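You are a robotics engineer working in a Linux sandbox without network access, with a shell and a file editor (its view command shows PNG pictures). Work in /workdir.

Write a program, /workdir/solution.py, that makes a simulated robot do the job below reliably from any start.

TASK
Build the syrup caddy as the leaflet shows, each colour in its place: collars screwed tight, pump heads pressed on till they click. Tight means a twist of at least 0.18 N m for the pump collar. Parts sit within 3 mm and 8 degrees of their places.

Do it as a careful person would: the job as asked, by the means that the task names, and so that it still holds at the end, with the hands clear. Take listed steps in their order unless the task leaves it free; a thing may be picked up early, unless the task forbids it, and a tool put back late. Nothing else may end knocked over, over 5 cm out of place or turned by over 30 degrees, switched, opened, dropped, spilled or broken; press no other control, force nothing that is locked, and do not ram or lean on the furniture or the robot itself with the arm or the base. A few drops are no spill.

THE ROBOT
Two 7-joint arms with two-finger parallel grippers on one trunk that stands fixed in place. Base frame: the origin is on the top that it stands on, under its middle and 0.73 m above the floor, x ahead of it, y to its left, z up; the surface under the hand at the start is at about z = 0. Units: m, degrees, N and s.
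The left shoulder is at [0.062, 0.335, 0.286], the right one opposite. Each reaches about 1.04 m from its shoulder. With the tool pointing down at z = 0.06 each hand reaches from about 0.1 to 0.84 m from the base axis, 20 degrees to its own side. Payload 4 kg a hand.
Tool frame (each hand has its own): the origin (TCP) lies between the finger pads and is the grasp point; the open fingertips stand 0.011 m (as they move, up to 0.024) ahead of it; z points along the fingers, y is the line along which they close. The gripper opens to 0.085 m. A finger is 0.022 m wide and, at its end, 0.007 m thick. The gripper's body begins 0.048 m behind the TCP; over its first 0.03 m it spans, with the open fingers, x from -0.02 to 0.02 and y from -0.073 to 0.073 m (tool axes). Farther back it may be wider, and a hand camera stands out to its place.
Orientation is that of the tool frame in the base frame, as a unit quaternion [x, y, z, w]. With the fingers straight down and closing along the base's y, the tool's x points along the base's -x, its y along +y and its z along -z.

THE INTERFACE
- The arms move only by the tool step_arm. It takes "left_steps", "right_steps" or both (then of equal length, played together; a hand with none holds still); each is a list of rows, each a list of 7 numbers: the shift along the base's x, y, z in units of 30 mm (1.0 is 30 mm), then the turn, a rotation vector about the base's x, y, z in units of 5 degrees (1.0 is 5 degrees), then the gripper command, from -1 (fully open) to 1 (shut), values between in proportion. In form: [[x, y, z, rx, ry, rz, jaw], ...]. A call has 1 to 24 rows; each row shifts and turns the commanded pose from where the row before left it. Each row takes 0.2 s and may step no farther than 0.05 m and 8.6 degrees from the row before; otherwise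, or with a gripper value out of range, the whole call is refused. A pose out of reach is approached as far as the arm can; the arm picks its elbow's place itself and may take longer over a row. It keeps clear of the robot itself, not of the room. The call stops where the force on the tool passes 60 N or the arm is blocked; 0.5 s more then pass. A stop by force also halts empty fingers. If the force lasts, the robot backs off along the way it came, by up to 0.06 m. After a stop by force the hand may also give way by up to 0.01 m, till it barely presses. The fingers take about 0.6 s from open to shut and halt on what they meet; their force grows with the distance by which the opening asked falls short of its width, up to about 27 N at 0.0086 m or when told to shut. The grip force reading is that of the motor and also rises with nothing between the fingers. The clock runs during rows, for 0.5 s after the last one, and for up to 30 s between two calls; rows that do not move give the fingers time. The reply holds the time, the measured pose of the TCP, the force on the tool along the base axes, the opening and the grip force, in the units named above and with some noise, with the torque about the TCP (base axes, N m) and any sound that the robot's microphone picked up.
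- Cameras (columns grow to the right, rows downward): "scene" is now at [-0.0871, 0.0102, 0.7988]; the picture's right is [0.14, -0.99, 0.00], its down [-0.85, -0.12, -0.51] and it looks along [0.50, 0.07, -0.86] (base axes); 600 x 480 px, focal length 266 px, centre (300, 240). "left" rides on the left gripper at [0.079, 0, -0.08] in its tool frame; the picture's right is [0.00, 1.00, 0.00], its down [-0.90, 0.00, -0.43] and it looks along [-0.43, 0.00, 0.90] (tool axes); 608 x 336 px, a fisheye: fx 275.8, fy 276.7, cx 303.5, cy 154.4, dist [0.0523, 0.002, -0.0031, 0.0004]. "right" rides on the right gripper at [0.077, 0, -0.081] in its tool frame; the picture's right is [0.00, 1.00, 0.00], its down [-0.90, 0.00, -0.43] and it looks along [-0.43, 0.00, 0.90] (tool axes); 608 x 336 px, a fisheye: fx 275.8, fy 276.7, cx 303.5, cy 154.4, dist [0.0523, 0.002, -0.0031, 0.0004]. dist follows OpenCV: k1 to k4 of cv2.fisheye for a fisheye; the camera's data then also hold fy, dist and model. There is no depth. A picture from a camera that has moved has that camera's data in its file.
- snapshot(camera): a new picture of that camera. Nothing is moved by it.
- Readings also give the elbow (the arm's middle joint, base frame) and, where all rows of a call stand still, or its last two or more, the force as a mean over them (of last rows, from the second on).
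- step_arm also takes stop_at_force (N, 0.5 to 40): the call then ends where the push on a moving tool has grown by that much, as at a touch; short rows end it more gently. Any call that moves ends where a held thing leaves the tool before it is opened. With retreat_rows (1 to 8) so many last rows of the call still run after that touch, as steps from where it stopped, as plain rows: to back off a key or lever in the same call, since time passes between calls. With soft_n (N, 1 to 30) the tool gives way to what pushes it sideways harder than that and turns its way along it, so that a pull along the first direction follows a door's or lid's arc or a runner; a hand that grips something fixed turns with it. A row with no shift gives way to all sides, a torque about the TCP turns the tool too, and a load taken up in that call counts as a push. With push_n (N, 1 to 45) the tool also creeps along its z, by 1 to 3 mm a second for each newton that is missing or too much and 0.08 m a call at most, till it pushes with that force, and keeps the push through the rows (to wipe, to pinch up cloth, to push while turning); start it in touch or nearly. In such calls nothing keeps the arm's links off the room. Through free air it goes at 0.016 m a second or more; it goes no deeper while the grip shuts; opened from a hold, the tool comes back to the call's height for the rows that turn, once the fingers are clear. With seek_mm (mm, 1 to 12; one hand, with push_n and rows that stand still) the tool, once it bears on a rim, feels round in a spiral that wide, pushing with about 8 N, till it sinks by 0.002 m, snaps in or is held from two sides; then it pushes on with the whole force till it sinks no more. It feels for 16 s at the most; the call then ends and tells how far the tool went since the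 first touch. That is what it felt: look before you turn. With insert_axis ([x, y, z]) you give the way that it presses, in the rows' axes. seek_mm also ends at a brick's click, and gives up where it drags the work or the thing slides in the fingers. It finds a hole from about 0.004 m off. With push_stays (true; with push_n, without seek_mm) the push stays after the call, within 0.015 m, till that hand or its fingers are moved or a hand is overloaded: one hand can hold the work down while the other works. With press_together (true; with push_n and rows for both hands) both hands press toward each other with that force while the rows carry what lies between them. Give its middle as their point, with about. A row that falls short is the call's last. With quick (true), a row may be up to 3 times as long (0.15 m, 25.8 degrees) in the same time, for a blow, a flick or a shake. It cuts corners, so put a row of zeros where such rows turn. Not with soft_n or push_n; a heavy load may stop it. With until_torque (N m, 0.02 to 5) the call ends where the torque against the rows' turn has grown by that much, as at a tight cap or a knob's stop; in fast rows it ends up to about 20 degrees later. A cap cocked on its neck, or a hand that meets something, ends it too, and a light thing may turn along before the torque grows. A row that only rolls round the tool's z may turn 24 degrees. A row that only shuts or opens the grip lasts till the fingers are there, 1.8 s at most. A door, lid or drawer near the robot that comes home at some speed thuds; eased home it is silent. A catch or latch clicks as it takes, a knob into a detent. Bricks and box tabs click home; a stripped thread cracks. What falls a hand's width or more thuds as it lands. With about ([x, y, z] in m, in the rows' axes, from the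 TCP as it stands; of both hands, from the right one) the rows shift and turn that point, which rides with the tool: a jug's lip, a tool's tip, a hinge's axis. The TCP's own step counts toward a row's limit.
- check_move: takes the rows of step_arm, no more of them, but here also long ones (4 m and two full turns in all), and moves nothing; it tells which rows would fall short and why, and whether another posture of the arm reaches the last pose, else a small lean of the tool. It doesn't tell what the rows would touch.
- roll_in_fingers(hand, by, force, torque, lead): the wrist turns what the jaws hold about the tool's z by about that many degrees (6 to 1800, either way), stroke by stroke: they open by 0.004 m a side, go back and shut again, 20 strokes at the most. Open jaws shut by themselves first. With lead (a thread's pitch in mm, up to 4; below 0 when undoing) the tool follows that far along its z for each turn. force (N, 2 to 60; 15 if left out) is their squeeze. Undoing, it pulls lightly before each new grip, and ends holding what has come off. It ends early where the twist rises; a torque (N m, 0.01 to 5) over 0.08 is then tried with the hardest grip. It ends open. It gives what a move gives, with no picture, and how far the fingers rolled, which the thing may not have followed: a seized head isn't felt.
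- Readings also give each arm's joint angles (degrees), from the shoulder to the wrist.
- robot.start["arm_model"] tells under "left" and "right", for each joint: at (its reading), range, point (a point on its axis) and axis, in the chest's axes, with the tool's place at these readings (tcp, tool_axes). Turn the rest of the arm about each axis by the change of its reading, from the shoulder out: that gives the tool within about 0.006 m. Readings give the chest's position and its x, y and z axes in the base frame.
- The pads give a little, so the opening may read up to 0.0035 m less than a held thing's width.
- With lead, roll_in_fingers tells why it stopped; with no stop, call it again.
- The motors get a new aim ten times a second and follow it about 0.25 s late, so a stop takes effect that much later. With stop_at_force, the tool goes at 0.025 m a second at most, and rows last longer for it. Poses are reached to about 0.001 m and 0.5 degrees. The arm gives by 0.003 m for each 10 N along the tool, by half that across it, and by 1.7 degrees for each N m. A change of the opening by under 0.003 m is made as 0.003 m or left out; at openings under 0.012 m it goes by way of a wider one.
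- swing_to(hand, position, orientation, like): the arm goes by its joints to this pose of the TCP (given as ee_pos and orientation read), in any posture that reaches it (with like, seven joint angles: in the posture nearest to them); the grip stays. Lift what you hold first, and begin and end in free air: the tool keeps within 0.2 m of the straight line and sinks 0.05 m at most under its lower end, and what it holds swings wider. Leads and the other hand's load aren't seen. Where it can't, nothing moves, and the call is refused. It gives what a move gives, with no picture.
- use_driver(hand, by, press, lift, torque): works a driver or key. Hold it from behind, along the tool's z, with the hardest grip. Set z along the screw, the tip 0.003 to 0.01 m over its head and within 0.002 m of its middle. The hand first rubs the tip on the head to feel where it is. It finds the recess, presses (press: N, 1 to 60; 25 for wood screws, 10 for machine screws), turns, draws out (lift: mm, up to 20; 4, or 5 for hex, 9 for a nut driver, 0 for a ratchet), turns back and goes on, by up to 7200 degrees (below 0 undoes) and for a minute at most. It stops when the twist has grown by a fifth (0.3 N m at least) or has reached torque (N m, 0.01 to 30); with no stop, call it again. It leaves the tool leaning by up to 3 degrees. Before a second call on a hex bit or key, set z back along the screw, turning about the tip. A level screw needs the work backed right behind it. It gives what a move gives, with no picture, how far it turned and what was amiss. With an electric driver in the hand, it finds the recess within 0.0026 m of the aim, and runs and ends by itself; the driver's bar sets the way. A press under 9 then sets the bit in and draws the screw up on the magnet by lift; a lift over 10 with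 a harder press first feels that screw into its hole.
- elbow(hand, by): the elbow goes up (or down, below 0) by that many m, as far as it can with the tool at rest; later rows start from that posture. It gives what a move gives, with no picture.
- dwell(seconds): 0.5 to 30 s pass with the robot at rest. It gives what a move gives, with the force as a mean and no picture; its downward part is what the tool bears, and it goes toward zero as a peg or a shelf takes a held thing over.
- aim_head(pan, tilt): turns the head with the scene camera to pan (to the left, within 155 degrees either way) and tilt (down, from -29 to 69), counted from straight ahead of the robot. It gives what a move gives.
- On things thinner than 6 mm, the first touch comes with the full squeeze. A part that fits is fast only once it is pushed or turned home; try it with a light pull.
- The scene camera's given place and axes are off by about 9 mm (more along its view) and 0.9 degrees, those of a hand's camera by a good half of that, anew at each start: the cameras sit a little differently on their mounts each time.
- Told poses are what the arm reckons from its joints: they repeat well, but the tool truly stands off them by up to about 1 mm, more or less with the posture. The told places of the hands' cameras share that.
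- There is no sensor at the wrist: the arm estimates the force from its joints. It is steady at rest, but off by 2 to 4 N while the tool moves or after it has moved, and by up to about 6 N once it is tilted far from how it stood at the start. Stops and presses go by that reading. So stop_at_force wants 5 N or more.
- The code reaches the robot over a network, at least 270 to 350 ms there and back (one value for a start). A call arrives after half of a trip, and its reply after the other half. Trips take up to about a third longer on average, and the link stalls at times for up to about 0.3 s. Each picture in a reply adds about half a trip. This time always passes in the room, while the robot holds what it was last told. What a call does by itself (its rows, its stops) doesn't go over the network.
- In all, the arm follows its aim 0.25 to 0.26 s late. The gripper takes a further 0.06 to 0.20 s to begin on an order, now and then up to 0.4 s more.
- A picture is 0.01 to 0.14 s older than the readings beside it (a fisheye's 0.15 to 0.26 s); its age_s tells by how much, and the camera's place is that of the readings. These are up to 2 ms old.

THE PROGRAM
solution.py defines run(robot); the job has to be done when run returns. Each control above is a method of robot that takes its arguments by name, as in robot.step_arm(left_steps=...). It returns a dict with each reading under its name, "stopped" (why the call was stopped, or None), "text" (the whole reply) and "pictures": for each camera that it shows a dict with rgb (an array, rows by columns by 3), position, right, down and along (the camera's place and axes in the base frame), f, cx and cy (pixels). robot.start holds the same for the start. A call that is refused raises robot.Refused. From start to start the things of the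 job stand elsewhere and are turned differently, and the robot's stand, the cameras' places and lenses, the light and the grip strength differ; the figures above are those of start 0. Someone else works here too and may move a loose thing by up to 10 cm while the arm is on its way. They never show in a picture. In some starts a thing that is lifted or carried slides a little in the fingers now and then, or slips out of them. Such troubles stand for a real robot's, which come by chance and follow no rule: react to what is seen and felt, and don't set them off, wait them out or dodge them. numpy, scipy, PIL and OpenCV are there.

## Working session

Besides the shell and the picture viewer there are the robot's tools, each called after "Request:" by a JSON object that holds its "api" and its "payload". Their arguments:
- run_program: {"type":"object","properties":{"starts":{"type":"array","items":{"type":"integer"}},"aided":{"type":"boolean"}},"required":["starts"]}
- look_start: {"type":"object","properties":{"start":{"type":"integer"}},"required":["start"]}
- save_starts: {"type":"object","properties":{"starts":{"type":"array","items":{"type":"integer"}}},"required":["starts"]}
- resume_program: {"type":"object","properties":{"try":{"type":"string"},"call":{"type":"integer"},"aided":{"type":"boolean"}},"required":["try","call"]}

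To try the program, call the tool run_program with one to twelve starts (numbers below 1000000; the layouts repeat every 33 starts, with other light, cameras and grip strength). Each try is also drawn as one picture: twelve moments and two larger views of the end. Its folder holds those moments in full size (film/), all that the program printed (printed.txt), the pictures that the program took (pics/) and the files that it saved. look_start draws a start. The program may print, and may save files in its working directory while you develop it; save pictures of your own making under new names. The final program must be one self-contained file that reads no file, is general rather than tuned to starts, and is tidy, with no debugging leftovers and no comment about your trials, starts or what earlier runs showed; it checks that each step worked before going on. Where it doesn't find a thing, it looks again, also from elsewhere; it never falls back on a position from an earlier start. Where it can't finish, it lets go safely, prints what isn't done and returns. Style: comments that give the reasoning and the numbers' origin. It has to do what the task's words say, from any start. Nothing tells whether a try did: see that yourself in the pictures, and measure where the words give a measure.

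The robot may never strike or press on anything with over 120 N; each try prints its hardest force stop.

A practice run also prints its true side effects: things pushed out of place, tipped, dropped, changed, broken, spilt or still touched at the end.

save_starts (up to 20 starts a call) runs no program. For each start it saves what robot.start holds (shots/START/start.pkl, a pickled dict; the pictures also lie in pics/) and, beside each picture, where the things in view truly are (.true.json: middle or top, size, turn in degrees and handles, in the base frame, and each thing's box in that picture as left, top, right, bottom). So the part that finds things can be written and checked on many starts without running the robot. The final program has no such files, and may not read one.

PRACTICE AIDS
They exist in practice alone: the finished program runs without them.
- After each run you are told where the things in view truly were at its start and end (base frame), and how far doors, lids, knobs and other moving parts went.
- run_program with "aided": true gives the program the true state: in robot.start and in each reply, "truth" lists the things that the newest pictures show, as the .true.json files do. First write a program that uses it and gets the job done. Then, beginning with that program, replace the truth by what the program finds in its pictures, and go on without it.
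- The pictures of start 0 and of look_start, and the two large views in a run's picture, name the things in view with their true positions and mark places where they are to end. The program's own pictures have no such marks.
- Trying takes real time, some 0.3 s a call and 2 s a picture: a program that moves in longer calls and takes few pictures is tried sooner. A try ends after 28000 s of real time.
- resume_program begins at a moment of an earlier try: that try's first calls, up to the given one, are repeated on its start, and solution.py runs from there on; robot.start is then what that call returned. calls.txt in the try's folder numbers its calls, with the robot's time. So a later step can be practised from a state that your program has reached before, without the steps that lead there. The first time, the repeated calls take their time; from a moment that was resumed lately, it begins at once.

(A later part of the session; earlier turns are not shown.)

```bash
cd /workdir; cat src/p7_job.py
```

```text
# ----------------------------------------------------------------------------------------- the job

# The left hand's survey poses (x, y, z, yaw, pitch); the right hand takes their mirror images. They cover its
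# half of the top from several sides, and most of them show the leaflet, whose print the calibration feeds on.
SURVEY = [(0.42, 0.06, 0.24, -10, 22), (0.40, 0.10, 0.27, 0, 0), (0.33, 0.03, 0.23, -15, -12),
          (0.42, 0.29, 0.30, 10, 0), (0.45, 0.00, 0.26, 55, 10), (0.33, 0.22, 0.29, 95, 0),
          (0.36, 0.30, 0.29, 170, 0), (0.30, 0.08, 0.27, -170, 0), (0.42, 0.20, 0.27, -65, 5)]

# How far each kind goes into or over its counterpart (mm), and how far above that it stops for a picture:
# high enough for the camera to see past it.
DEPTH = {'bottle': 32, 'pump': 96, 'collar': 46, 'head': 10, 'plate': 9}
HOVER = {'bottle': 15, 'pump': 15, 'collar': 35, 'head': 35, 'plate': 20}
# The push that it gets (N), and how far above its place it may stop (mm): its own weight then takes it home.
PUSH = {'bottle': 15, 'pump': 8, 'collar': 8, 'head': 20, 'plate': 8}
SHORT = {'bottle': 15, 'pump': 15, 'collar': 4, 'head': 6, 'plate': 3.5}
THREAD = 9 * MM         # three turns of 3 mm
LOOSE = {'collar': THREAD, 'head': 6 * MM}      # how much higher these sit till they are made fast
TIGHT = 0.28            # N m: the 0.18 that is asked for and a margin for the wrist's estimate

# Slack of a held part along the tool's axes. One picture tells depth and lean poorly, and the grasp tells them well.
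AS_GRASPED = (1.5, 1, 0.7, 1, 1.5, 4)
SLID = (3, 0.7, 4, 1.5, 10, 8)      # the pads leave a part free in their own plane,
ROCKED = (3, 1.5, 4, 4, 8, 6)       # and a bottle can also rock on its round shoulder


def nearest_alike(kind, pose, former):
    """Of the poses that the part's symmetry makes alike, the one nearest to a former pose."""
    between = pose[:3, :3].T @ former[:3, :3]
    angle = np.degrees(np.arctan2(between[1, 0] - between[0, 1], between[0, 0] + between[1, 1]))
    step = 360 / SYMMETRY[kind] if SYMMETRY[kind] < 24 else 0.01
    return pose @ turn('z', step * round(angle / step))


def apart(a, b):
    """The distance and the angle between two poses."""
    return norm(a[:3, 3] - b[:3, 3]), np.degrees(Rotation.from_matrix(a[:3, :3].T @ b[:3, :3]).magnitude())


class Job:
    def __init__(self, robot):
        self.world, readings = World(), dict(robot.start)
        self.arms = left, right = [Arm(name, robot, readings, self.world) for name in ('left', 'right')]
        left.other, right.other = right, left
        self.planner = Planner(self.world, self.arms)
        self.parts = []
        # The robot's own fixed parts: the two shoulder columns and the scene camera's pole between them.
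        self.world.things += [rod(arm.chain.shoulder * (1, 1, 0), arm.chain.shoulder, 100) for arm in self.arms]
        self.world.things.append(rod(np.zeros(3), np.array([-0.06, 0, 0.9]), 100))

    # ------------------------------------------------------------------------------------ finding

    def survey(self, arm):
        arm.other.rest()
        arm.rise()
        views = []
        for x, y, z, yaw, pitch in SURVEY:
            arm.travel(arm.raised(tool_pose(x, y * arm.side, z, yaw * arm.side, pitch)))
            views.append(self.look(arm))
        return views

    def learn_room(self):
        world = self.world
        world.read_leaflet(np.concatenate([calibrate(self.survey(arm)) for arm in self.arms]))
        world.map_room()
        world.caddy = Thing('caddy', 'metal')
        self.parts = [Thing(kind, {'pump': 'white', 'collar': 'black'}.get(kind, colour), seat=seat_of(kind, place))
                      for kind in SEATS for place, colour in enumerate(world.order)]
        # The big things come first, so that it is known what they hide.
        for thing in [world.caddy] + sorted(self.parts, key=lambda part: ('bottle', 'pump', 'head', 'plate', 'collar').index(part.kind)):
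            thing.sure = self.recognise(thing) > 0.45
            if thing.pose is not None and thing.kind in HOLDERS and tilt_of(thing.pose) < 10:
                world.things.append(Thing(HOLDERS[thing.kind], 'grey', thing.pose))
        self.find_missing()

    def recognise(self, thing):
        """Gives the thing the pose that best fits the pictures since it last moved; returns how well it fits."""
        world = self.world
        if thing in world.things:
            world.things.remove(thing)
        views = world.views[thing.since:]
        found = [world.find_caddy(thing, views) if thing is world.caddy else world.find_part(thing, views)]
        if thing.pose is not None and thing is not world.caddy:
            found.append(world.best_fit(thing, [thing.pose], views, FREE))
        pose, share = max(found, key=lambda one: one[1])
        if pose is not None:
            self.place(thing, pose)
            world.things.append(thing)
        return share

    def place(self, thing, pose):
        """Notes a new pose. What is built into the caddy goes with it."""
        if thing is self.world.caddy and thing.pose is not None:
            for part in self.parts:
                if part.built:
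                    part.pose = pose @ inverse(thing.pose) @ part.pose
        thing.pose = pose

    def lose(self, thing):
        thing.sure, thing.since = False, len(self.world.views)

    def look(self, arm):
        """Takes a picture, and notes loose parts that are no longer where it should show them."""
        view = arm.look()
        if arm.held is not None:
            view.cover(arm.held)
        for part in self.parts:
            if part.sure and not part.built and part.kind != 'pump' and not self.holder_of(part):
                probes = carry(part.pose, 0.5 * part.middle + 0.5 * part.corners)
                pixels = view.project(probes)
                shown = (view.read(view.clear, pixels) > 0) & ~self.world.screens(part).hide(probes, view.eye)
                if norm(part.centre - view.eye) < 0.35 and shown.mean() > 0.7 and view.read(view.mask(part.colour), pixels[shown]).mean() < 15:
                    part.sure, part.since = False, view.number
        return view

    def holder_of(self, part):
        return next((arm for arm in self.arms if arm.held is part), None)

    def lookers(self, y):
        """The arms to look with, the nearer first. An arm with a load looks itself rather than wait high up."""
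        return [arm for arm in self.arms if arm.held is not None] or sorted(self.arms, key=lambda arm: -arm.side * y)

    def look_at(self, spot):
        """Three pictures of a spot from as different sides as can be reached."""
        world = self.world
        for arm in self.lookers(spot[1]):
            tools = np.array([tool_pose(0, 0, 0, yaw, pitch) for yaw in range(0, 360, 20) for pitch in (-20, 0, 15, 30)])
            # This ray, in the tool's frame, passes well above the fingertips in the picture.
            eye, ray = np.array([0.079, 0, -0.08]), tools[:, :3, :3] @ np.array([-0.25, 0, 0.97])
            tools = moved(tools, spot - 0.22 * ray - carry(tools, eye[None])[:, 0])
            tools = moved(tools, ray * ((arm.raised(tools) - tools)[:, 2, 3] / ray[:, 2])[:, None])
            joints, room = arm.chain.solve(tools)
            balls = np.concatenate([arm.chain.balls(joints)[1], carry_balls(tools, arm.load())], 1)
            obstacles = [thing for thing in world.things if thing is not arm.held] + arm.other.parked
            screens = Screens([thing for thing in world.things if thing.distance(spot) > 0.02])
            eyes = carry(tools, eye[None])[:, 0]
            worth = np.array([-9.0 if screens.hide(spot[None], one)[0] else -2 * norm(one - spot) for one in eyes])
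            worth[(room < 5) | (world.clearance(balls, obstacles) < 0.02)] = -9
            if np.sum(worth > -9) < 3:
                continue
            arm.other.rest()
            arm.rise()
            earlier = [spot - view.eye for view in world.views[-3:] if norm(spot - view.eye) < 0.35] or [-UP]
            for _ in range(3):
                novelty = np.min([angle_between(ray, one) for one in earlier], 0).clip(None, 50) / 40
                best = np.argmax(worth + novelty - 0.1 * np.abs(joints - arm.joints).max(1))
                arm.travel(tools[best])
                self.look(arm)
                earlier.append(ray[best])
                worth[best] = -9
            return

    def find(self, thing):
        """Looks for a thing where it is thought to be, then all over the top, and last wherever it seems to be."""
        share = 0.0
        for surveyor in [None, None, *self.lookers(0 if thing.pose is None else thing.pose[1, 3]), None]:
            if surveyor:
                self.survey(surveyor)
                self.recognise(thing)
            if thing.pose is not None:
                spot = thing.centre * (1, 1, 0) + min(thing.centre[2], 0.04) * UP
                self.look_at(spot)
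                share = self.recognise(thing)
                if share > (0.3 if thing.kind == 'plate' else 0.4) and norm((thing.centre - spot)[:2]) < 0.08:
                    break
        thing.sure = share > 0.3
        if not thing.sure:
            raise Trouble(f"the {thing} can't be found")

    def find_missing(self):
        for thing in [self.world.caddy] + self.parts:
            if not thing.sure:
                self.find(thing)

    def confirm(self, part, view):
        """Refines a part's pose with a close picture. False if it isn't there."""
        world = self.world
        screens = world.screens(part)
        if part.kind in HOLDERS and tilt_of(part.pose) < 10:
            pose, share = fit(part, part.pose, [view], screens, (3, 3, 0.3, 0.5, 0.5, 4), (5, 3, 2, 2))
        else:
            seen, share = fit(part, part.pose, [view], screens, (5, 5, 1, 3, 3, 10))
            if share < 0.2 or norm(carry(seen, part.middle) - part.centre) > 10 * MM:
                return False
            views = world.views[part.since:]
            pose, _ = max(world.fit_at(part, part.centre, views), world.best_fit(part, [part.pose], views, (2, 2, 0.5, 1, 1, 3)),
                          key=lambda one: one[1])
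            # The other pictures settle how it rests; this one shares the hand's own error and settles where.
            pose, share = fit(part, pose, [view], screens, (3, 3, 0.3, 1, 1, 5), (3, 3, 2, 2))
        if share > 0.2:
            part.pose = nearest_alike(part.kind, pose, part.pose)
        return share > 0.2

    def measure_held(self, arm):
        """Takes a picture and finds from it how the part sits in the fingers, where it may have slid or swung."""
        part, view = arm.held, arm.look()
        pose, share = fit(part, part.pose, [view], Screens([]), AS_GRASPED, (8, 5, 3, 2, 2), arm.tool)
        slack = ROCKED if part.kind == 'bottle' else SLID
        other, better = search(part, part.pose, view, Screens([]), slack, arm.tool)
        if better < 0.5:
            pads = shift(z=0.01)
            starts = [moved(arm.tool @ pads @ turn('y', swung) @ inverse(pads) @ inverse(arm.grasp), -slid * UP)
                      for slid in (0, 0.008, 0.016) for swung in (-30, -16, -8, 0, 8, 16, 30)]
            other, better = max([(other, better)] + [search(part, start, view, Screens([]), slack, arm.tool, 2) for start in starts],
                                key=lambda one: one[1])
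        if better > share + 0.12:       # the free fit gains up to 0.1 even on a part that hasn't moved
            pose, share = other, better
        if share > 0.15:
            part.pose, arm.grasp = pose, inverse(pose) @ arm.tool
        view.cover(part)
        return view

    def measure_seat(self, part, view):
        """The pose that the part is to take, from a close picture of what it goes into or onto."""
        world, caddy = self.world, self.world.caddy
        screens = world.screens(caddy, part)
        pose, share = fit(caddy, caddy.pose, [view], screens, (3, 3, 0.3, 0.1, 0.1, 1.5), (5, 3, 2, 1.5, 1.5))
        if share < 0.3 or norm((pose - caddy.pose)[:3, 3]) > 6 * MM:
            self.lose(caddy)
            raise Trouble("the caddy isn't where it was")
        self.place(caddy, pose)
        goal = caddy.pose @ part.seat
        # A bottle has a millimetre of play in its socket, and a pump as much in the neck: follow them upward.
        for kind in {'pump': ['bottle'], 'collar': ['bottle', 'pump'], 'head': ['collar', 'pump']}.get(part.kind, ()):
            below = self.part_at(kind, part)
            shown = Thing('stem', 'white') if kind == 'pump' else below
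            start = moved(caddy.pose @ below.seat, (goal - caddy.pose @ part.seat)[:3, 3])
            pose, share = fit(shown, start, [view], world.screens(below, part), (1, 1, 0.3, 0.5, 0.5, 1), (3, 3, 2, 2))
            if share > 0.25:
                goal[:2, 3] = carry(pose, shown.corners[-1, 2] * UP)[:2]
        return goal

    def part_at(self, kind, neighbour):
        """The part of that kind that belongs to the same bottle."""
        return next(part for part in self.parts if part.kind == kind and part.seat[0, 3] == neighbour.seat[0, 3])

    # ----------------------------------------------------------------------------------- handling

    def fly_to(self, arm, tool):
        """Brings the hand to free air above a pose."""
        arm.other.rest()
        if norm((tool - arm.tool)[:2, 3]) > 0.01 or apart(tool, arm.tool)[1] > 10:
            arm.rise()
            arm.travel(arm.raised(tool))

    def come_over(self, arm, tool):
        """Brings the hand down to a pose from above, feeling for anything that isn't expected there."""
        self.fly_to(arm, tool)
        arm.go(tool, within=3 * MM, step=0.006, stop_at_force=12)

    def pick(self, part):
        for _ in range(6):
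            self.find_missing()
            arm, grasp, _, _ = self.planner.to_pick(part)
            planned = part.pose
            arm.grip(grasp.width + GAP)
            # Someone may have moved things meanwhile: look before going down among them, and again from near by.
            self.fly_to(arm, planned @ grasp.pose @ shift(z=-BACK))
            self.look(arm)
            if not all(other.sure for other in self.parts):
                continue
            self.come_over(arm, planned @ grasp.pose @ shift(z=-BACK))
            view = self.look(arm)
            if not self.confirm(part, view):
                part.sure, part.since = False, view.number
                self.planner.failed.append(planned @ grasp.pose)
                continue
            part.sure, tool = True, part.pose @ grasp.pose
            if apart(part.pose, planned)[1] > 12 or not all(other.sure for other in self.parts) \
                    or self.planner.rate(arm, part, tool[None], np.array([grasp.width]), measured=True)[0] == np.inf:
                continue
            for holder in self.world.things:
                if holder.kind == HOLDERS.get(part.kind) and norm((holder.pose - part.pose)[:3, 3]) < 0.01:
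                    holder.pose = part.pose
            self.planner.failed.append(tool)
            self.lose(part)
            arm.go(tool @ shift(z=-BACK), within=1.5 * MM)
            self.take(arm, part, grasp, tool)
            self.planner.failed.pop()
            arm.go(arm.raised(arm.tool), within=10 * MM, step=0.02)
            self.measure_held(arm)
            return arm
        raise Trouble(f"the {part} doesn't keep still for a grasp")

    def take(self, arm, part, grasp, tool):
        """Goes in along the fingers and shuts them. If that doesn't work, it comes out the same way."""
        start = arm.tool
        try:
            arm.go(tool, within=MM, step=0.004, stop_at_force=9)
            arm.grip(0)
            # The pads give by up to 3.5 mm, and a bottle is 4 mm narrower below its shoulder.
            if not -(8 if part.kind == 'bottle' else 4) * MM < arm.opening - grasp.width < 3 * MM:
                raise Trouble(f"the fingers didn't close on the {part} as they should")
        except Trouble:
            arm.grip(grasp.width + GAP)
            arm.go(start, within=10 * MM, step=0.015)
            raise
        # The pads have centred the part; along them it is still where it was seen.
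        off = carry(inverse(tool), arm.tool[:3, 3]) * (1, 0, 1)
        arm.held, arm.grasp, arm.width, arm.mishaps, part.sure = part, grasp.pose @ shift(*off), arm.opening, 0, True

    def let_go(self, arm):
        part, arm.held = arm.held, None
        self.lose(part)
        arm.grip(max(arm.width, 6 * MM) + GAP)
        arm.go(arm.tool @ shift(z=-BACK), within=5 * MM, step=0.015)
        part.sure = True

    def lower(self, arm, pose, depth, force):
        """Lowers the held part over the last `depth` to a pose, or till it touches."""
        tool = pose @ arm.grasp
        arm.go(moved(tool, (depth + 6 * MM) * UP), within=MM, step=0.006, stop_at_force=12)
        arm.line(moved(tool, -3 * MM * UP), step=0.0025, stop_at_force=force)

    def insert(self, arm, pose, building):
        """Puts the held part into or onto its counterpart and lets go. After a miss it feels round, then looks again."""
        part = arm.held
        depth, short = DEPTH[part.kind] * MM, SHORT[part.kind] * MM
        rest = THREAD * UP * (part.kind == 'collar')
        for _ in range(2):
            self.come_over(arm, moved(pose @ arm.grasp, rest + (depth + HOVER[part.kind] * MM) * UP))
            view = self.measure_held(arm)
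            if building:
                pose = nearest_alike(part.kind, self.measure_seat(part, view), pose)
            aim = moved(pose, rest)
            self.lower(arm, aim, depth, 6 if part.kind == 'head' else PUSH[part.kind])
            if part.kind == 'head' or (part.pose - aim)[2, 3] > short:
                part.fast = 'snap' in str(arm.feel_in(PUSH[part.kind]).get('heard'))
            if part.fast or (part.pose - aim)[2, 3] < short:
                self.let_go(arm)
                part.pose = aim
                return
            arm.go(moved(aim @ arm.grasp, (depth + 8 * MM) * UP), within=10 * MM, step=0.006)
        arm.mishaps += 1
        raise Trouble(f"the {part} doesn't go in")

    def press_head(self, arm, head):
        """Presses a head that sits loose on its stem with the shut fingertips, which can't slide as a grip does."""
        tools = spins(head.pose, 24) @ tool_pose(0, 0, 0.023 + 0.024)       # the head's height and the fingertips' reach
        tool = tools[self.planner.rate(arm, head, moved(tools, 0.01 * UP), np.zeros(len(tools))).argmin()]
        arm.grip(0)
        self.come_over(arm, moved(tool, 0.02 * UP))
        reply = arm.line(moved(tool, -0.014 * UP), step=0.002, stop_at_force=34)
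        head.fast = 'snap' in str(reply.get('heard'))
        # The snap may have gone unheard; but a head that bears this push at its place is on.
        head.fast |= bool(reply['stopped']) and (arm.tool - tool)[2, 3] < 2.5 * MM
        arm.go(moved(tool, BACK * UP), within=5 * MM, step=0.015)
        if not head.fast:
            raise Trouble(f"the {head} doesn't snap on")

    def tighten(self, arm, collar):
        """Rolls the collar down its thread till the wrist feels the twist."""
        tools = spins(collar.pose, 24) @ grasps_of('collar')[0].pose
        joints, room = arm.chain.solve(tools)
        tool = tools[np.argmin(np.abs(joints[:, 6]) + 9 * (room < 5))]      # each stroke turns the wrist by 120 degrees
        arm.grip(36 * MM + GAP)
        self.come_over(arm, tool @ shift(z=-BACK))
        view = self.look(arm)
        pose, share = fit(collar, collar.pose, [view], self.world.screens(collar), (2, 2, 1, 1, 1, 1), (5, 3, 2, 2))
        if share < 0.2:
            collar.sure = False
            raise Trouble("the collar isn't on its neck")
        tool[:2, 3] = pose[:2, 3]
        arm.go(tool @ shift(z=-BACK), within=MM)
        arm.go(tool, within=MM, step=0.004, stop_at_force=9)
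        rolled = 0.0
        while rolled < 2200 and not collar.fast:
            reply = arm.call('roll_in_fingers', hand=arm.name, by=1200, force=20, torque=TIGHT, lead=3)
            rolled, collar.fast = rolled + max(reply['fingers rolled'], 100), 'torque' in (reply['stopped'] or '')
        self.lose(collar)
        arm.go(arm.tool @ shift(z=-BACK), within=5 * MM, step=0.015)
        if not collar.fast:
            raise Trouble("the collar doesn't get tight")
        collar.pose, collar.sure = self.world.caddy.pose @ collar.seat, True

    def set_down(self, arm, pose):
        part = arm.held
        if part.kind in HOLDERS and tilt_of(pose) < 10:
            self.insert(arm, pose, False)
        else:
            self.come_over(arm, moved(pose @ arm.grasp, 0.03 * UP))
            self.measure_held(arm)
            self.lower(arm, pose, 4 * MM, 6)
            if (part.pose - pose)[2, 3] > 8 * MM:
                raise Trouble(f'something is in the way of the {part}')
            self.let_go(arm)
            part.pose = pose
        self.look(arm)

    def get_rid(self, arm):
        """Frees the hand: on a stage if that can be done, else by laying the part down however it is held."""
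        part = arm.held
        try:
            arm.rise()
            self.measure_held(arm)
            self.set_down(arm, self.planner.to_go_on(arm, afresh=True)[1])
        except Trouble:
            if arm.held is not None:
                tool = self.planner.to_be_rid(arm)
                self.come_over(arm, moved(tool, 0.04 * UP))
                arm.line(moved(tool, -0.01 * UP), step=0.0025, stop_at_force=7)
                self.let_go(arm)
                part.sure = False

    def hand_over(self, giver, grasp):
        part, taker = giver.held, giver.other
        pose = self.planner.meeting(giver, grasp)
        taker.rest()
        giver.rise()
        giver.travel(pose @ giver.grasp)
        self.measure_held(giver)
        tool = part.pose @ grasp.pose
        taker.grip(grasp.width + GAP)
        taker.travel(tool @ shift(z=-1.5 * BACK))
        self.take(taker, part, grasp, tool)
        self.let_go(giver)
        giver.go(giver.tool @ shift(z=-0.5 * BACK), within=10 * MM)
        giver.rest()
        self.measure_held(taker)

    def is_at_place(self, part, high=0.0):
        """Whether the part is at its place or up to `high` above it: the task's 3 mm and 8 degrees."""
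        goal = self.world.caddy.pose @ part.seat
        goal = moved(goal, np.clip((part.pose - goal)[2, 3], 0, high) * UP)
        distance, angle = apart(nearest_alike(part.kind, part.pose, goal), goal)
        return distance < 3 * MM and angle < 8 and not self.holder_of(part)

    def bring(self, part):
        """Takes the part and gets it to its place, if need be by way of a stage or of the other hand."""
        for _ in range(5):
            arm = self.holder_of(part) or self.pick(part)
            self.find_missing()
            way, target = self.planner.to_go_on(arm)
            if way == 'build':
                self.insert(arm, target, True)
                return arm
            (self.hand_over if way == 'pass' else self.set_down)(arm, target)
        raise Trouble(f"the {part} doesn't get to its place")

    def check(self, part, view):
        """Measures a part that has been let go at its place."""
        self.measure_seat(part, view)
        shown = Thing('pump', 'white', shape=part.shape[3:]) if part.kind == 'pump' else part
        pose, share = fit(shown, part.pose, [view], self.world.screens(part), (2, 2, 1, 2, 2, 6), (5, 3, 2, 2))
        if share > 0.2:
            part.pose = pose
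        if share < 0.2 or not self.is_at_place(part, 0.0 if part.fast else LOOSE.get(part.kind, 0.0)):
            part.sure = False
            raise Trouble(f"the {part} doesn't seem to sit right")

    def build_in(self, part):
        """Goes on from wherever the part is now."""
        self.find_missing()
        arm = self.lookers(self.world.caddy.pose[1, 3])[0]
        if not self.is_at_place(part, LOOSE.get(part.kind, 0.0)):
            arm = self.bring(part)
            self.check(part, self.look(arm))
        if part.kind in LOOSE and not part.fast:
            (self.tighten if part.kind == 'collar' else self.press_head)(arm, part)
            self.check(part, self.look(arm))
        part.built = True

    def do_step(self, kind):
        """Builds in the three parts of a kind. Their order is free, so one that is hemmed in waits for the others."""
        left, middle, right = (part for part in self.parts if part.kind == kind)
        # While the middle slot is empty, a plate can pass through it from one arm to the other.
        waiting = [part for part in (right, left, middle) if not part.built]
        for _ in range(16):
            if not waiting:
                return
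            try:
                for arm in self.arms:
                    if arm.held is not None and arm.mishaps > 1:
                        self.get_rid(arm)
                self.build_in(waiting[0])
                waiting.pop(0)
            except Trouble as trouble:
                print(f'Trying again: {trouble}.')
                for arm in self.arms:
                    arm.mishaps += 1
                if isinstance(trouble, NoWay) and not self.holder_of(waiting[0]):
                    waiting.append(waiting.pop(0))
        if waiting:
            raise Trouble(f"the {waiting[0]} couldn't be built in")

    def build(self):
        self.learn_room()
        for kind in SEATS:
            self.do_step(kind)

    def clear_hands(self):
        for arm in sorted(self.arms, key=lambda arm: arm.held is None):
            try:
                if arm.held is not None:
                    self.get_rid(arm)
                arm.rest()
            except Trouble as trouble:
                print(f'While clearing the hands: {trouble}.')


def run(robot):
    job = Job(robot)
    try:
        job.build()
        print('The caddy is built.')
    except Trouble as trouble:
        print(f'Stopped: {trouble}. Not done:', ', '.join(str(part) for part in job.parts if not part.built) or 'anything')
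    job.clear_hands()
```

```bash
cd /workdir; cat src/p5_arm.py; cat dev/hooks.py; cat dev/L dev/mk.sh dev/sub.py
```

```text
# ---------------------------------------------------------------------------------------- the arms

class Chain:
    """An arm's kinematics, in radians. Its joints turn about z and y by turns when it points straight up."""

    def __init__(self, model, chest):
        self.at = np.radians(model['at'])
        self.limits = np.radians(model['range']).T
        self.points, self.axes = carry(chest, np.array(model['point'])), unit(np.array(model['axis']) @ chest[:3, :3].T)
        tool = shift(*model['tcp'])
        tool[:3, :3] = Rotation.from_matrix(np.transpose(model['tool_axes'])).as_matrix()
        self.tool = chest @ tool
        (self.raised,), (points,), (axes,) = self.forward(np.zeros((1, 7)))
        self.shoulder, self.signs = points[1], np.rint(axes.sum(1))
        self.lengths = np.diff(np.r_[points[1::2, 2], self.raised[2, 3]])      # upper arm, forearm, wrist to TCP

    def forward(self, joints):
        """For rows of joint angles: the tool's poses, and a point on each joint's axis with that axis."""
        pose, points, axes = np.tile(np.eye(4), (len(joints), 1, 1)), [], []
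        for point, axis, angles in zip(self.points, self.axes, (joints - self.at).T):
            points.append(pose[:, :3, :3] @ point + pose[:, :3, 3])
            axes.append(pose[:, :3, :3] @ axis)
            pose[:, :3, :3] = pose[:, :3, :3] @ Rotation.from_rotvec(angles[:, None] * axis).as_matrix()
            pose[:, :3, 3] = points[-1] - pose[:, :3, :3] @ point
        return pose @ self.tool, np.stack(points, 1), np.stack(axes, 1)

    def solve(self, tools):
        """Joint angles for tool poses, with the elbow on top, and by how many degrees they stay within their range."""
        upper, fore, hand = self.lengths
        x, y, z = (tools[:, :3, 3] - hand * tools[:, :3, 2] - self.shoulder).T
        bend = np.arccos(np.clip((x * x + y * y + z * z - upper ** 2 - fore ** 2) / (2 * upper * fore), -1, 1))
        pan, lift = np.arctan2(y, x), np.arctan2(np.hypot(x, y), z) - np.arctan2(fore * np.sin(bend), upper + fore * np.cos(bend))
        forearm = Rotation.from_euler('ZY', np.c_[pan, lift + bend]).as_matrix()
        wrist = np.swapaxes(forearm, 1, 2) @ tools[:, :3, :3] @ self.raised[:3, :3].T
        way = np.where(wrist[:, 0, 2] < -0.4 * np.abs(wrist[:, 1, 2]), -1, 1)   # keeps the forearm's roll small
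        joints = self.signs * np.c_[pan, lift, 0 * pan, bend, np.arctan2(way * wrist[:, 1, 2], way * wrist[:, 0, 2]),
                                    way * np.arccos(wrist[:, 2, 2].clip(-1, 1)), np.arctan2(way * wrist[:, 2, 1], -way * wrist[:, 2, 0])]
        for _ in range(4):      # the links' small sideways offsets are left to Newton's method
            reached, points, axes = self.forward(joints)
            error = np.c_[tools[:, :3, 3] - reached[:, :3, 3],
                          cross(reached[:, :3, :3].swapaxes(1, 2), tools[:, :3, :3].swapaxes(1, 2)).sum(1) / 2]
            rates = np.concatenate([cross(axes, reached[:, None, :3, 3] - points), axes], 2)
            rates[:, 2] = 0
            joints = joints + (rates @ np.linalg.solve(rates.swapaxes(1, 2) @ rates + 1e-5 * np.eye(6), error[..., None]))[..., 0]
        # The robot shifts its elbow when a joint nears an end; a straight wrist or elbow makes it swing too.
        room = np.c_[joints - self.limits[0], self.limits[1] - joints, np.abs(joints[:, [3, 5]]) - 0.15].min(1)
        return joints, np.where(norm(error) < MM, np.degrees(room), -90)

    def balls(self, joints):
        """The tool's poses, and balls that fill the arm from the middle of the upper arm to the hand."""
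        tools, points, _ = self.forward(joints)
        knots = [points[:, 2], points[:, 3], points[:, 5], tools[:, :3, 3] - 0.18 * tools[:, :3, 2]]
        centres = np.concatenate([np.linspace(a, b, count, axis=1) for a, b, count in zip(knots, knots[1:], (4, 8, 4))], 1)
        return tools, np.concatenate([centres, np.full((*centres.shape[:2], 1), 0.05)], 2)


def carry_balls(poses, balls):
    return np.concatenate([carry(poses, balls[..., :3]), np.broadcast_to(balls[..., 3:], (len(poses), balls.shape[-2], 1))], 2)


def rod(start, end, width):
    """An obstacle in the shape of a round bar; the width is in mm."""
    return Thing('robot', pose=shift(*start) @ inverse(resting(end - start)),
                 shape=[Prism(-width / 2, norm(end - start) / MM + width / 2, width)])


class Arm:
    """One arm with its hand and camera, and the calls that move it."""

    def __init__(self, name, robot, readings, world):
        self.name, self.robot, self.readings, self.world = name, robot, readings, world
        chest = shift(*readings['chest position'])
        chest[:3, :3] = np.transpose(readings['chest axes'])
        self.chain = Chain(readings['arm_model'][name], chest)
        self.side = np.sign(self.chain.shoulder[1])
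        self.park = tool_pose(0.35, 0.31 * self.side, 0.66, 180, -35)      # so high that the other arm can work under it
        self.parked = self.outline(self.chain.solve(self.park[None])[0][0])
        self.camera = Camera()
        self.other = None
        self.jaw = -1.0
        self.held = self.grasp = self.width = None      # the part in the hand, the tool's pose in its frame, its width
        self.mishaps = 0                                # how often something went wrong with this grasp

    @property
    def tool(self):
        pose = shift(*self.readings[f'{self.name}_ee_pos'])
        pose[:3, :3] = Rotation.from_quat(self.readings[f'{self.name}_orientation']).as_matrix()
        return pose

    @property
    def joints(self):
        return np.radians(self.readings[f'{self.name}_joint angles'])

    @property
    def opening(self):
        return self.readings[f'{self.name}_grip_width']

    def outline(self, joints):
        """The arm and hand in a posture, as obstacles for the other arm."""
        (tool,), (points,), _ = self.chain.forward(joints[None])
        hand = Thing('robot', pose=tool, shape=[Prism(-90, 24, 44, 150), Prism(-180, -75, 160, 100, x=20)])
        knots = [points[1], points[3], points[5], tool[:3, 3] - 0.18 * tool[:3, 2]]
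        return [rod(a, b, 105) for a, b in zip(knots, knots[1:])] + [hand]

    def load(self):
        """Balls in the tool's frame that stand for the hand and for what it holds."""
        balls = hand_balls(self.opening)
        if self.held is None:
            return balls
        corners = carry(inverse(self.grasp), self.held.corners[::3])
        return np.r_[balls, np.c_[corners, np.full(len(corners), 2 * MM)]]

    def call(self, control, **arguments):
        """Runs a control and keeps its readings. Raises if the part in the hand got lost meanwhile."""
        try:
            reply = getattr(self.robot, control)(**arguments)
        except self.robot.Refused as refusal:
            raise Trouble(f'{control} was refused: {refusal}') from None
        self.readings.update(reply)
        if self.held is not None:
            part = self.held
            part.pose = self.tool @ inverse(self.grasp)
            if self.opening < 0.15 * self.width or 'left the' in (reply['stopped'] or ''):
                self.held, part.sure, part.since = None, False, len(self.world.views)
                raise Trouble(f'the {part} slipped out of the fingers')
            if self.opening < self.width - 5 * MM:
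                self.width = self.opening
                raise Trouble(f'the {part} slid to a narrower place in the fingers')
        return reply

    def rows(self, target, step):
        start = self.tool
        move = target[:3, 3] - start[:3, 3]
        spin = Rotation.from_matrix(target[:3, :3] @ start[:3, :3].T).as_rotvec(degrees=True)
        count = int(max(norm(move) / step, norm(spin) / 6)) + 1
        return [np.r_[move / count / 0.03, spin / count / 5, self.jaw].tolist()] * count

    def line(self, target, step=0.04, **options):
        """Moves the tool in a straight line, `step` a row. Returns the last reply."""
        rows = self.rows(target, step)
        for first in range(0, len(rows), 24):
            reply = self.call('step_arm', **{f'{self.name}_steps': rows[first:first + 24]}, **options)
            if reply['stopped']:
                break
        return reply

    def go(self, target, within=0.5 * MM, **options):
        """A straight move that has to arrive. Rows count from the last aim, so a second try takes out what is left."""
        for _ in range(3):
            if norm(target[:3, 3] - self.tool[:3, 3]) < within and np.abs(target - self.tool).max() < max(0.006, 5 * within):
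                return
            stopped = self.line(target, **options)['stopped']
            if stopped:
                raise Trouble(f'the {self.name} hand was stopped: {stopped}')
        if norm(target[:3, 3] - self.tool[:3, 3]) > within + 2 * MM:
            raise Trouble(f"the {self.name} hand doesn't get to its place")

    def grip(self, opening):
        self.jaw = float(np.clip(1 - 2 * opening / 0.085, -1, 1))
        self.call('step_arm', **{f'{self.name}_steps': [[0, 0, 0, 0, 0, 0, self.jaw]]})

    def feel_in(self, force):
        """Feels in a spiral for the hole that the held part has missed, and pushes it in."""
        return self.call('step_arm', **{f'{self.name}_steps': [[0, 0, 0, 0, 0, 0, self.jaw]] * 2},
                         push_n=force, seek_mm=4, insert_axis=[0, 0, -1])

    def swing(self, joints):
        (tool,), _, _ = self.chain.forward(joints[None])
        stopped = self.call('swing_to', hand=self.name, position=tool[:3, 3].tolist(), like=np.degrees(joints).tolist(),
                            orientation=Rotation.from_matrix(tool[:3, :3]).as_quat().tolist())['stopped']
        if stopped:
            raise Trouble(f'the {self.name} arm was stopped: {stopped}')

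    def path_is_free(self, start, end, obstacles):
        """Whether a swing keeps 20 mm from everything, or at least nearly as far as its two ends are."""
        joints = np.linspace(start, end, int(np.degrees(np.abs(end - start).max()) / 3) + 3)
        tools, links = self.chain.balls(joints)
        gaps = self.world.clearance(np.concatenate([links, carry_balls(tools, self.load())], 1), obstacles)
        sag = min(tools[0, 2, 3], tools[-1, 2, 3]) - tools[:, 2, 3].min()
        return gaps.min() > min(0.02, gaps[0] - 2 * MM, gaps[-1] - 2 * MM) and sag < 0.04 and np.all(joints < self.chain.limits[1])

    def travel(self, target):
        """Swings the tool to a pose in free air, by way of another posture if the direct way is barred."""
        (end,), (room,) = self.chain.solve(target[None])
        if room < 0:
            raise Trouble(f"the {self.name} arm can't reach there")
        if np.degrees(np.abs(end - self.joints).max()) < 1:
            return
        obstacles = [thing for thing in self.world.things if thing is not self.held] + self.other.outline(self.other.joints)
        random, refusals = np.random.default_rng(0), 0
        for spread in np.r_[0, np.linspace(0.1, 0.8, 120)]:
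            start = self.joints
            via = (start + end) / 2 + spread * random.normal(size=7) * (1, 0.7, 0, 0.7, 0.3, 0.5, 1)
            legs = [end] if spread == 0 else [via.clip(self.chain.limits[0] + 0.1, self.chain.limits[1] - 0.1), end]
            if all(self.path_is_free(a, b, obstacles) for a, b in zip([start] + legs, legs)):
                try:
                    for joints in legs:
                        self.swing(joints)
                    return
                except Trouble as trouble:
                    refusals += 1
                    if 'refused' not in str(trouble) or refusals > 4:
                        raise
        raise Trouble(f'no free way for the {self.name} arm')

    def raised(self, tools, balls=None):
        """The tool's poses lifted till the hand and its load pass over all that stands on the top."""
        balls = carry_balls(tools.reshape(-1, 4, 4), self.load() if balls is None else balls)
        lift = (self.world.skyline(self.held) - (balls[..., 2] - balls[..., 3]).min(1)).clip(0)
        return moved(tools, np.outer(lift, UP).reshape(tools.shape[:-2] + (3,)))

    def rise(self):
        self.go(self.raised(self.tool), within=10 * MM)

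    def rest(self):
        if np.abs(self.tool - self.park).max() > 0.03:
            self.rise()
            self.travel(self.park)

    def look(self):
        """Takes a picture. A fisheye's picture is up to 0.26 s old, less than the pause that ends each move."""
        picture = self.robot.snapshot(camera=self.name)['pictures'][self.name]
        view = View(len(self.world.views), picture, self.camera, self.tool, self.opening)
        self.world.views.append(view)
        return view


# ---- development hooks (not part of the final program) ----
import builtins, pickle, time, traceback, sys, os
cv2.setNumThreads(1)
_log = open('log.txt', 'w'); _J = []; _truths = []; _truth = {}
def log(*a): builtins.print('%6.1f %5.0f' % (_J[0].arms[0].readings['time'] if _J else 0, time.process_time()), *a, file=_log, flush=True)
def print(*a): log('PRINT', *a); builtins.print(*[str(x)[:150] for x in a])
def P(T): return '[%.1f %.1f %.1f|t%.1f y%.1f]' % (*(T[:3, 3] * 1000), tilt_of(T), yaw_of(T))
def _f(x):
    if isinstance(x, np.ndarray): return P(x) if x.shape == (4, 4) else str(np.round(x, 4)) if x.size < 8 else '<arr>'
    if isinstance(x, dict): return ' | '.join(l for l in x.get('text', '').split('\n') if not l.startswith(('left_', 'right_', 'time', 'chest', 'head pan')))[:330]
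    if isinstance(x, Arm): return x.name
    if isinstance(x, Thing): return str(x)
    if isinstance(x, View): return 'v%d' % x.number
    if isinstance(x, Grasp): return 'G%s' % (x.style,)
    if isinstance(x, (tuple, list)): return '(' + ' '.join(_f(y) for y in x[:6]) + ')'
    if isinstance(x, float): return '%.4g' % x
    return str(x)
def _wrap(cls, name, after=None, enter=False):
    old = getattr(cls, name)
    def new(self, *a, **k):
        if enter: log('>', name, _f(a))
        try: r = old(self, *a, **k)
        except Trouble as e: log('!', name, _f(a), e); raise
        if not enter or after: log('=', name, _f(a), '->', _f(r), after(self, r, *a) if after else '')
        return r
    setattr(cls, name, new)
_NAMES = {'bottle': 'bottle', 'pump': 'syrup pump', 'collar': 'collar', 'head': 'pump head', 'plate': 'name plate', 'caddy': 'caddy'}
def _err(t):
    c = [x for x in _truth.get('t') or [] if _NAMES[t.kind] in x['name'] and (t.kind not in ('bottle', 'plate') or t.colour in x['name'])]
    if t.pose is None: return 'none'
    if not c: return P(t.pose)
    m = carry(t.pose, np.array([.013, 0, .0115])) if t.kind == 'head' else t.centre
    x = min(c, key=lambda x: norm(m - x['centre']))
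    return '%s ERR%s true t%s y%s' % (P(t.pose), ((m - x['centre']) * 1000).round(1), x['tilt'], x['yaw'])
_call = Arm.call; _n = [0]
def call(self, control, **k):
    try: return _call(self, control, **k)
    finally:
        r = self.readings; h = self.name; _n[0] += 1
        log('  ', _n[0], control, h[0], {a: (len(b) if 'steps' in a else b) for a, b in k.items() if a not in ('hand', 'position', 'orientation', 'like')}, P(self.tool), 'F', r[h + '_contact_force'], 'w', r[h + '_grip_width'],
            'q', np.round(r[h + '_joint angles']).astype(int).tolist(), r.get('stopped') or '', *[(a, r.pop(a)) for a in ('heard', 'fingers rolled', 'strokes') if a in r])
Arm.call = call
class _Spy:
    def __init__(s, r): s._r = r
    def __getattr__(s, a): return getattr(s._r, a)
    def snapshot(s, **k):
        r = s._r.snapshot(**k); _n[0] += 1; t = r.get('truth'); _truth['t'] = t['things'] if isinstance(t, dict) else t; _truths.append(_truth['t']); return r
_fit = fit
def fit(thing, pose, views, *a, **k):
    r = _fit(thing, pose, views, *a, **k)
    if len(views) == 1 and not _quiet: _note('fit', thing, views[0], pose, r, a[1:])
    return r
def _note(w, thing, v, pose, r, a): log('    ' + w, thing, _f(v), P(pose), '->', P(r[0]), 'share %.2f' % r[1]); _fits.append((v.number, thing.kind, thing.colour, pose, r[0], r[1], a))
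_search = search; _quiet = []
def search(thing, pose, view, *a):
    _quiet.append(1); r = _search(thing, pose, view, *a); _quiet.pop()
    if len(a) < 4: _note('search', thing, view, pose, r, a[1:])
    return r
_fits = []
_wrap(Job, 'recognise', lambda s, r, t: _err(t)); _wrap(Job, 'confirm', lambda s, r, t, v: _err(t))
_wrap(Job, 'measure_held', lambda s, r, a: _err(a.held) + ' inhand ' + P(inverse(a.grasp))); _wrap(Job, 'measure_seat', lambda s, r, p, v: 'caddy ' + _err(s.world.caddy))
_wrap(Job, 'lower', lambda s, r, a, p, *_: 'high %.1f' % ((a.held.pose - p)[2, 3] * 1000)); _wrap(Arm, 'feel_in', lambda s, r, *_: ''); _wrap(Planner, 'to_pick'); _wrap(Planner, 'to_go_on'); _wrap(Job, 'check', lambda s, r, p, v: _err(p))
for _m in ('find', 'look_at', 'survey', 'build_in', 'set_down', 'hand_over', 'tighten', 'insert', 'press_head', 'get_rid'): _wrap(Job, _m, enter=True)
_init = Job.__init__
def init(self, robot): _init(self, robot); _J.append(self)
Job.__init__ = init
_cks = []
def _state(j):
    w = j.world
    T = [(t.kind, t.colour, t.pose, None if t.kind in SHAPES else [p.__dict__ for p in t.shape], t.seat, t.built, t.fast, t.sure, t.since, j.parts.index(t) if t in j.parts else -1) for t in w.things]
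    return dict(call=_n[0], time=j.arms[0].readings['time'], things=T, walls=w.walls, order=w.order, n=len(w.views), jaws=[a.jaw for a in j.arms],
                readings={k: v for k, v in j.arms[0].readings.items() if k not in ('pictures', 'truth')})
_bi = Job.build_in
def build_in(self, part):
    if all(a.held is None for a in self.arms): _cks.append(_state(self)); log('CK', len(_cks) - 1, 'call', _n[0])
    return _bi(self, part)
Job.build_in = build_in
def restore(j, D, k):
    c = D['cks'][k]; w = j.world; w.things[:] = []; parts = {}
    for kind, colour, pose, shape, seat, built, fast, sure, since, i in c['things']:
        if shape:
            prisms = [Prism.__new__(Prism) for _ in shape]
            for p, d in zip(prisms, shape): p.__dict__ = d
        t = Thing(kind, colour, pose, prisms if shape else None, seat, built, fast, sure, since); w.things.append(t)
        if i >= 0: parts[i] = t
        if kind in ('caddy', 'leaflet'): setattr(w, kind, t)
    j.parts = [parts[i] for i in sorted(parts)]; w.walls, w.order, w.floor, w.bumps = c['walls'], c['order'], D['floor'], D['bumps']
    j.arms[0].readings.update(c['readings']); _n[0] = c['call']
    for a, jaw, d in zip(j.arms, c['jaws'], (D['views'][0], D['views'][len(SURVEY)])): a.jaw, a.camera.mount, a.camera.white = jaw, d['mount'], d['white']
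    for i, d in enumerate(D['views'][:c['n']]):
        v = View.__new__(View); v.__dict__.update({k: d[k] for k in ('rgb', 'tool', 'opening', 'focal', 'middle', 'series', 'told')}, number=i, _clear=None, _masks={})
        v.camera = j.arms[not np.array_equal(d['mount'], j.arms[0].camera.mount)].camera; w.views.append(v); _truths.append(D['truths'][i])
RESUME = None
def dump():
    w = _J[0].world
    V = [dict(rgb=v.rgb, tool=v.tool, opening=v.opening, focal=v.focal, middle=v.middle, series=v.series, told=v.told, mount=v.camera.mount, white=v.camera.white) for v in w.views]
    pickle.dump(dict(views=V, fits=_fits, truths=_truths, things=[(t.kind, t.colour, t.pose) for t in w.things], walls=w.walls, floor=w.floor, bumps=w.bumps, cks=_cks), open('dump.pkl', 'wb'))
_run = run
def run(robot):
    spy = _Spy(robot)
    if RESUME:
        D = pickle.load(open('/workdir/runs/%s/dump.pkl' % RESUME[0], 'rb')); spy.start = D['cks'][RESUME[1]]['readings']
        Job.learn_room = lambda j: restore(j, D, RESUME[1])
    try: _run(spy)
    except Exception: log(traceback.format_exc()); builtins.print('CRASH', traceback.format_exc()[-300:])
    finally: log('end'); dump()
#!/bin/sh
# L run from to [grep -v pattern]
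awk -v a=$2 -v b=$3 '$1>=a && $1<=b' /workdir/runs/$1/log.txt | grep -Ev "${4:-ZZZ}" | sed -E "s/\{'(left|right)_steps': /{/; s/'stop_at_force'/sf/; s/ q \[[^]]*\]//; s/stopped in row ([0-9]+) \((left|right) hand\): the force on the tool changed by as much as asked.*/TOUCH\1/; s/^ *([0-9]+)\.[0-9] +[0-9]+ +/\1 /; s/step_arm/st/; s/swing_to/sw/; s/ \{\}//" | cut -c1-${W:-200}
cd /workdir; cat src/p*.py dev/hooks.py $1 > solution.py; python3 -m py_compile solution.py && rm -rf __pycache__; wc -l solution.py
def sub(f,*pairs):
    s=open('/workdir/src/'+f).read()
    for a,b in zip(pairs[::2],pairs[1::2]):
        assert a in s,(f,a); s=s.replace(a,b)
    open('/workdir/src/'+f,'w').write(s)
def between(f,a,b,new):
    s=open('/workdir/src/'+f).read(); i=s.index(a); j=s.index(b,i+1) if b else len(s)
    open('/workdir/src/'+f,'w').write(s[:i]+new+s[j:])
```

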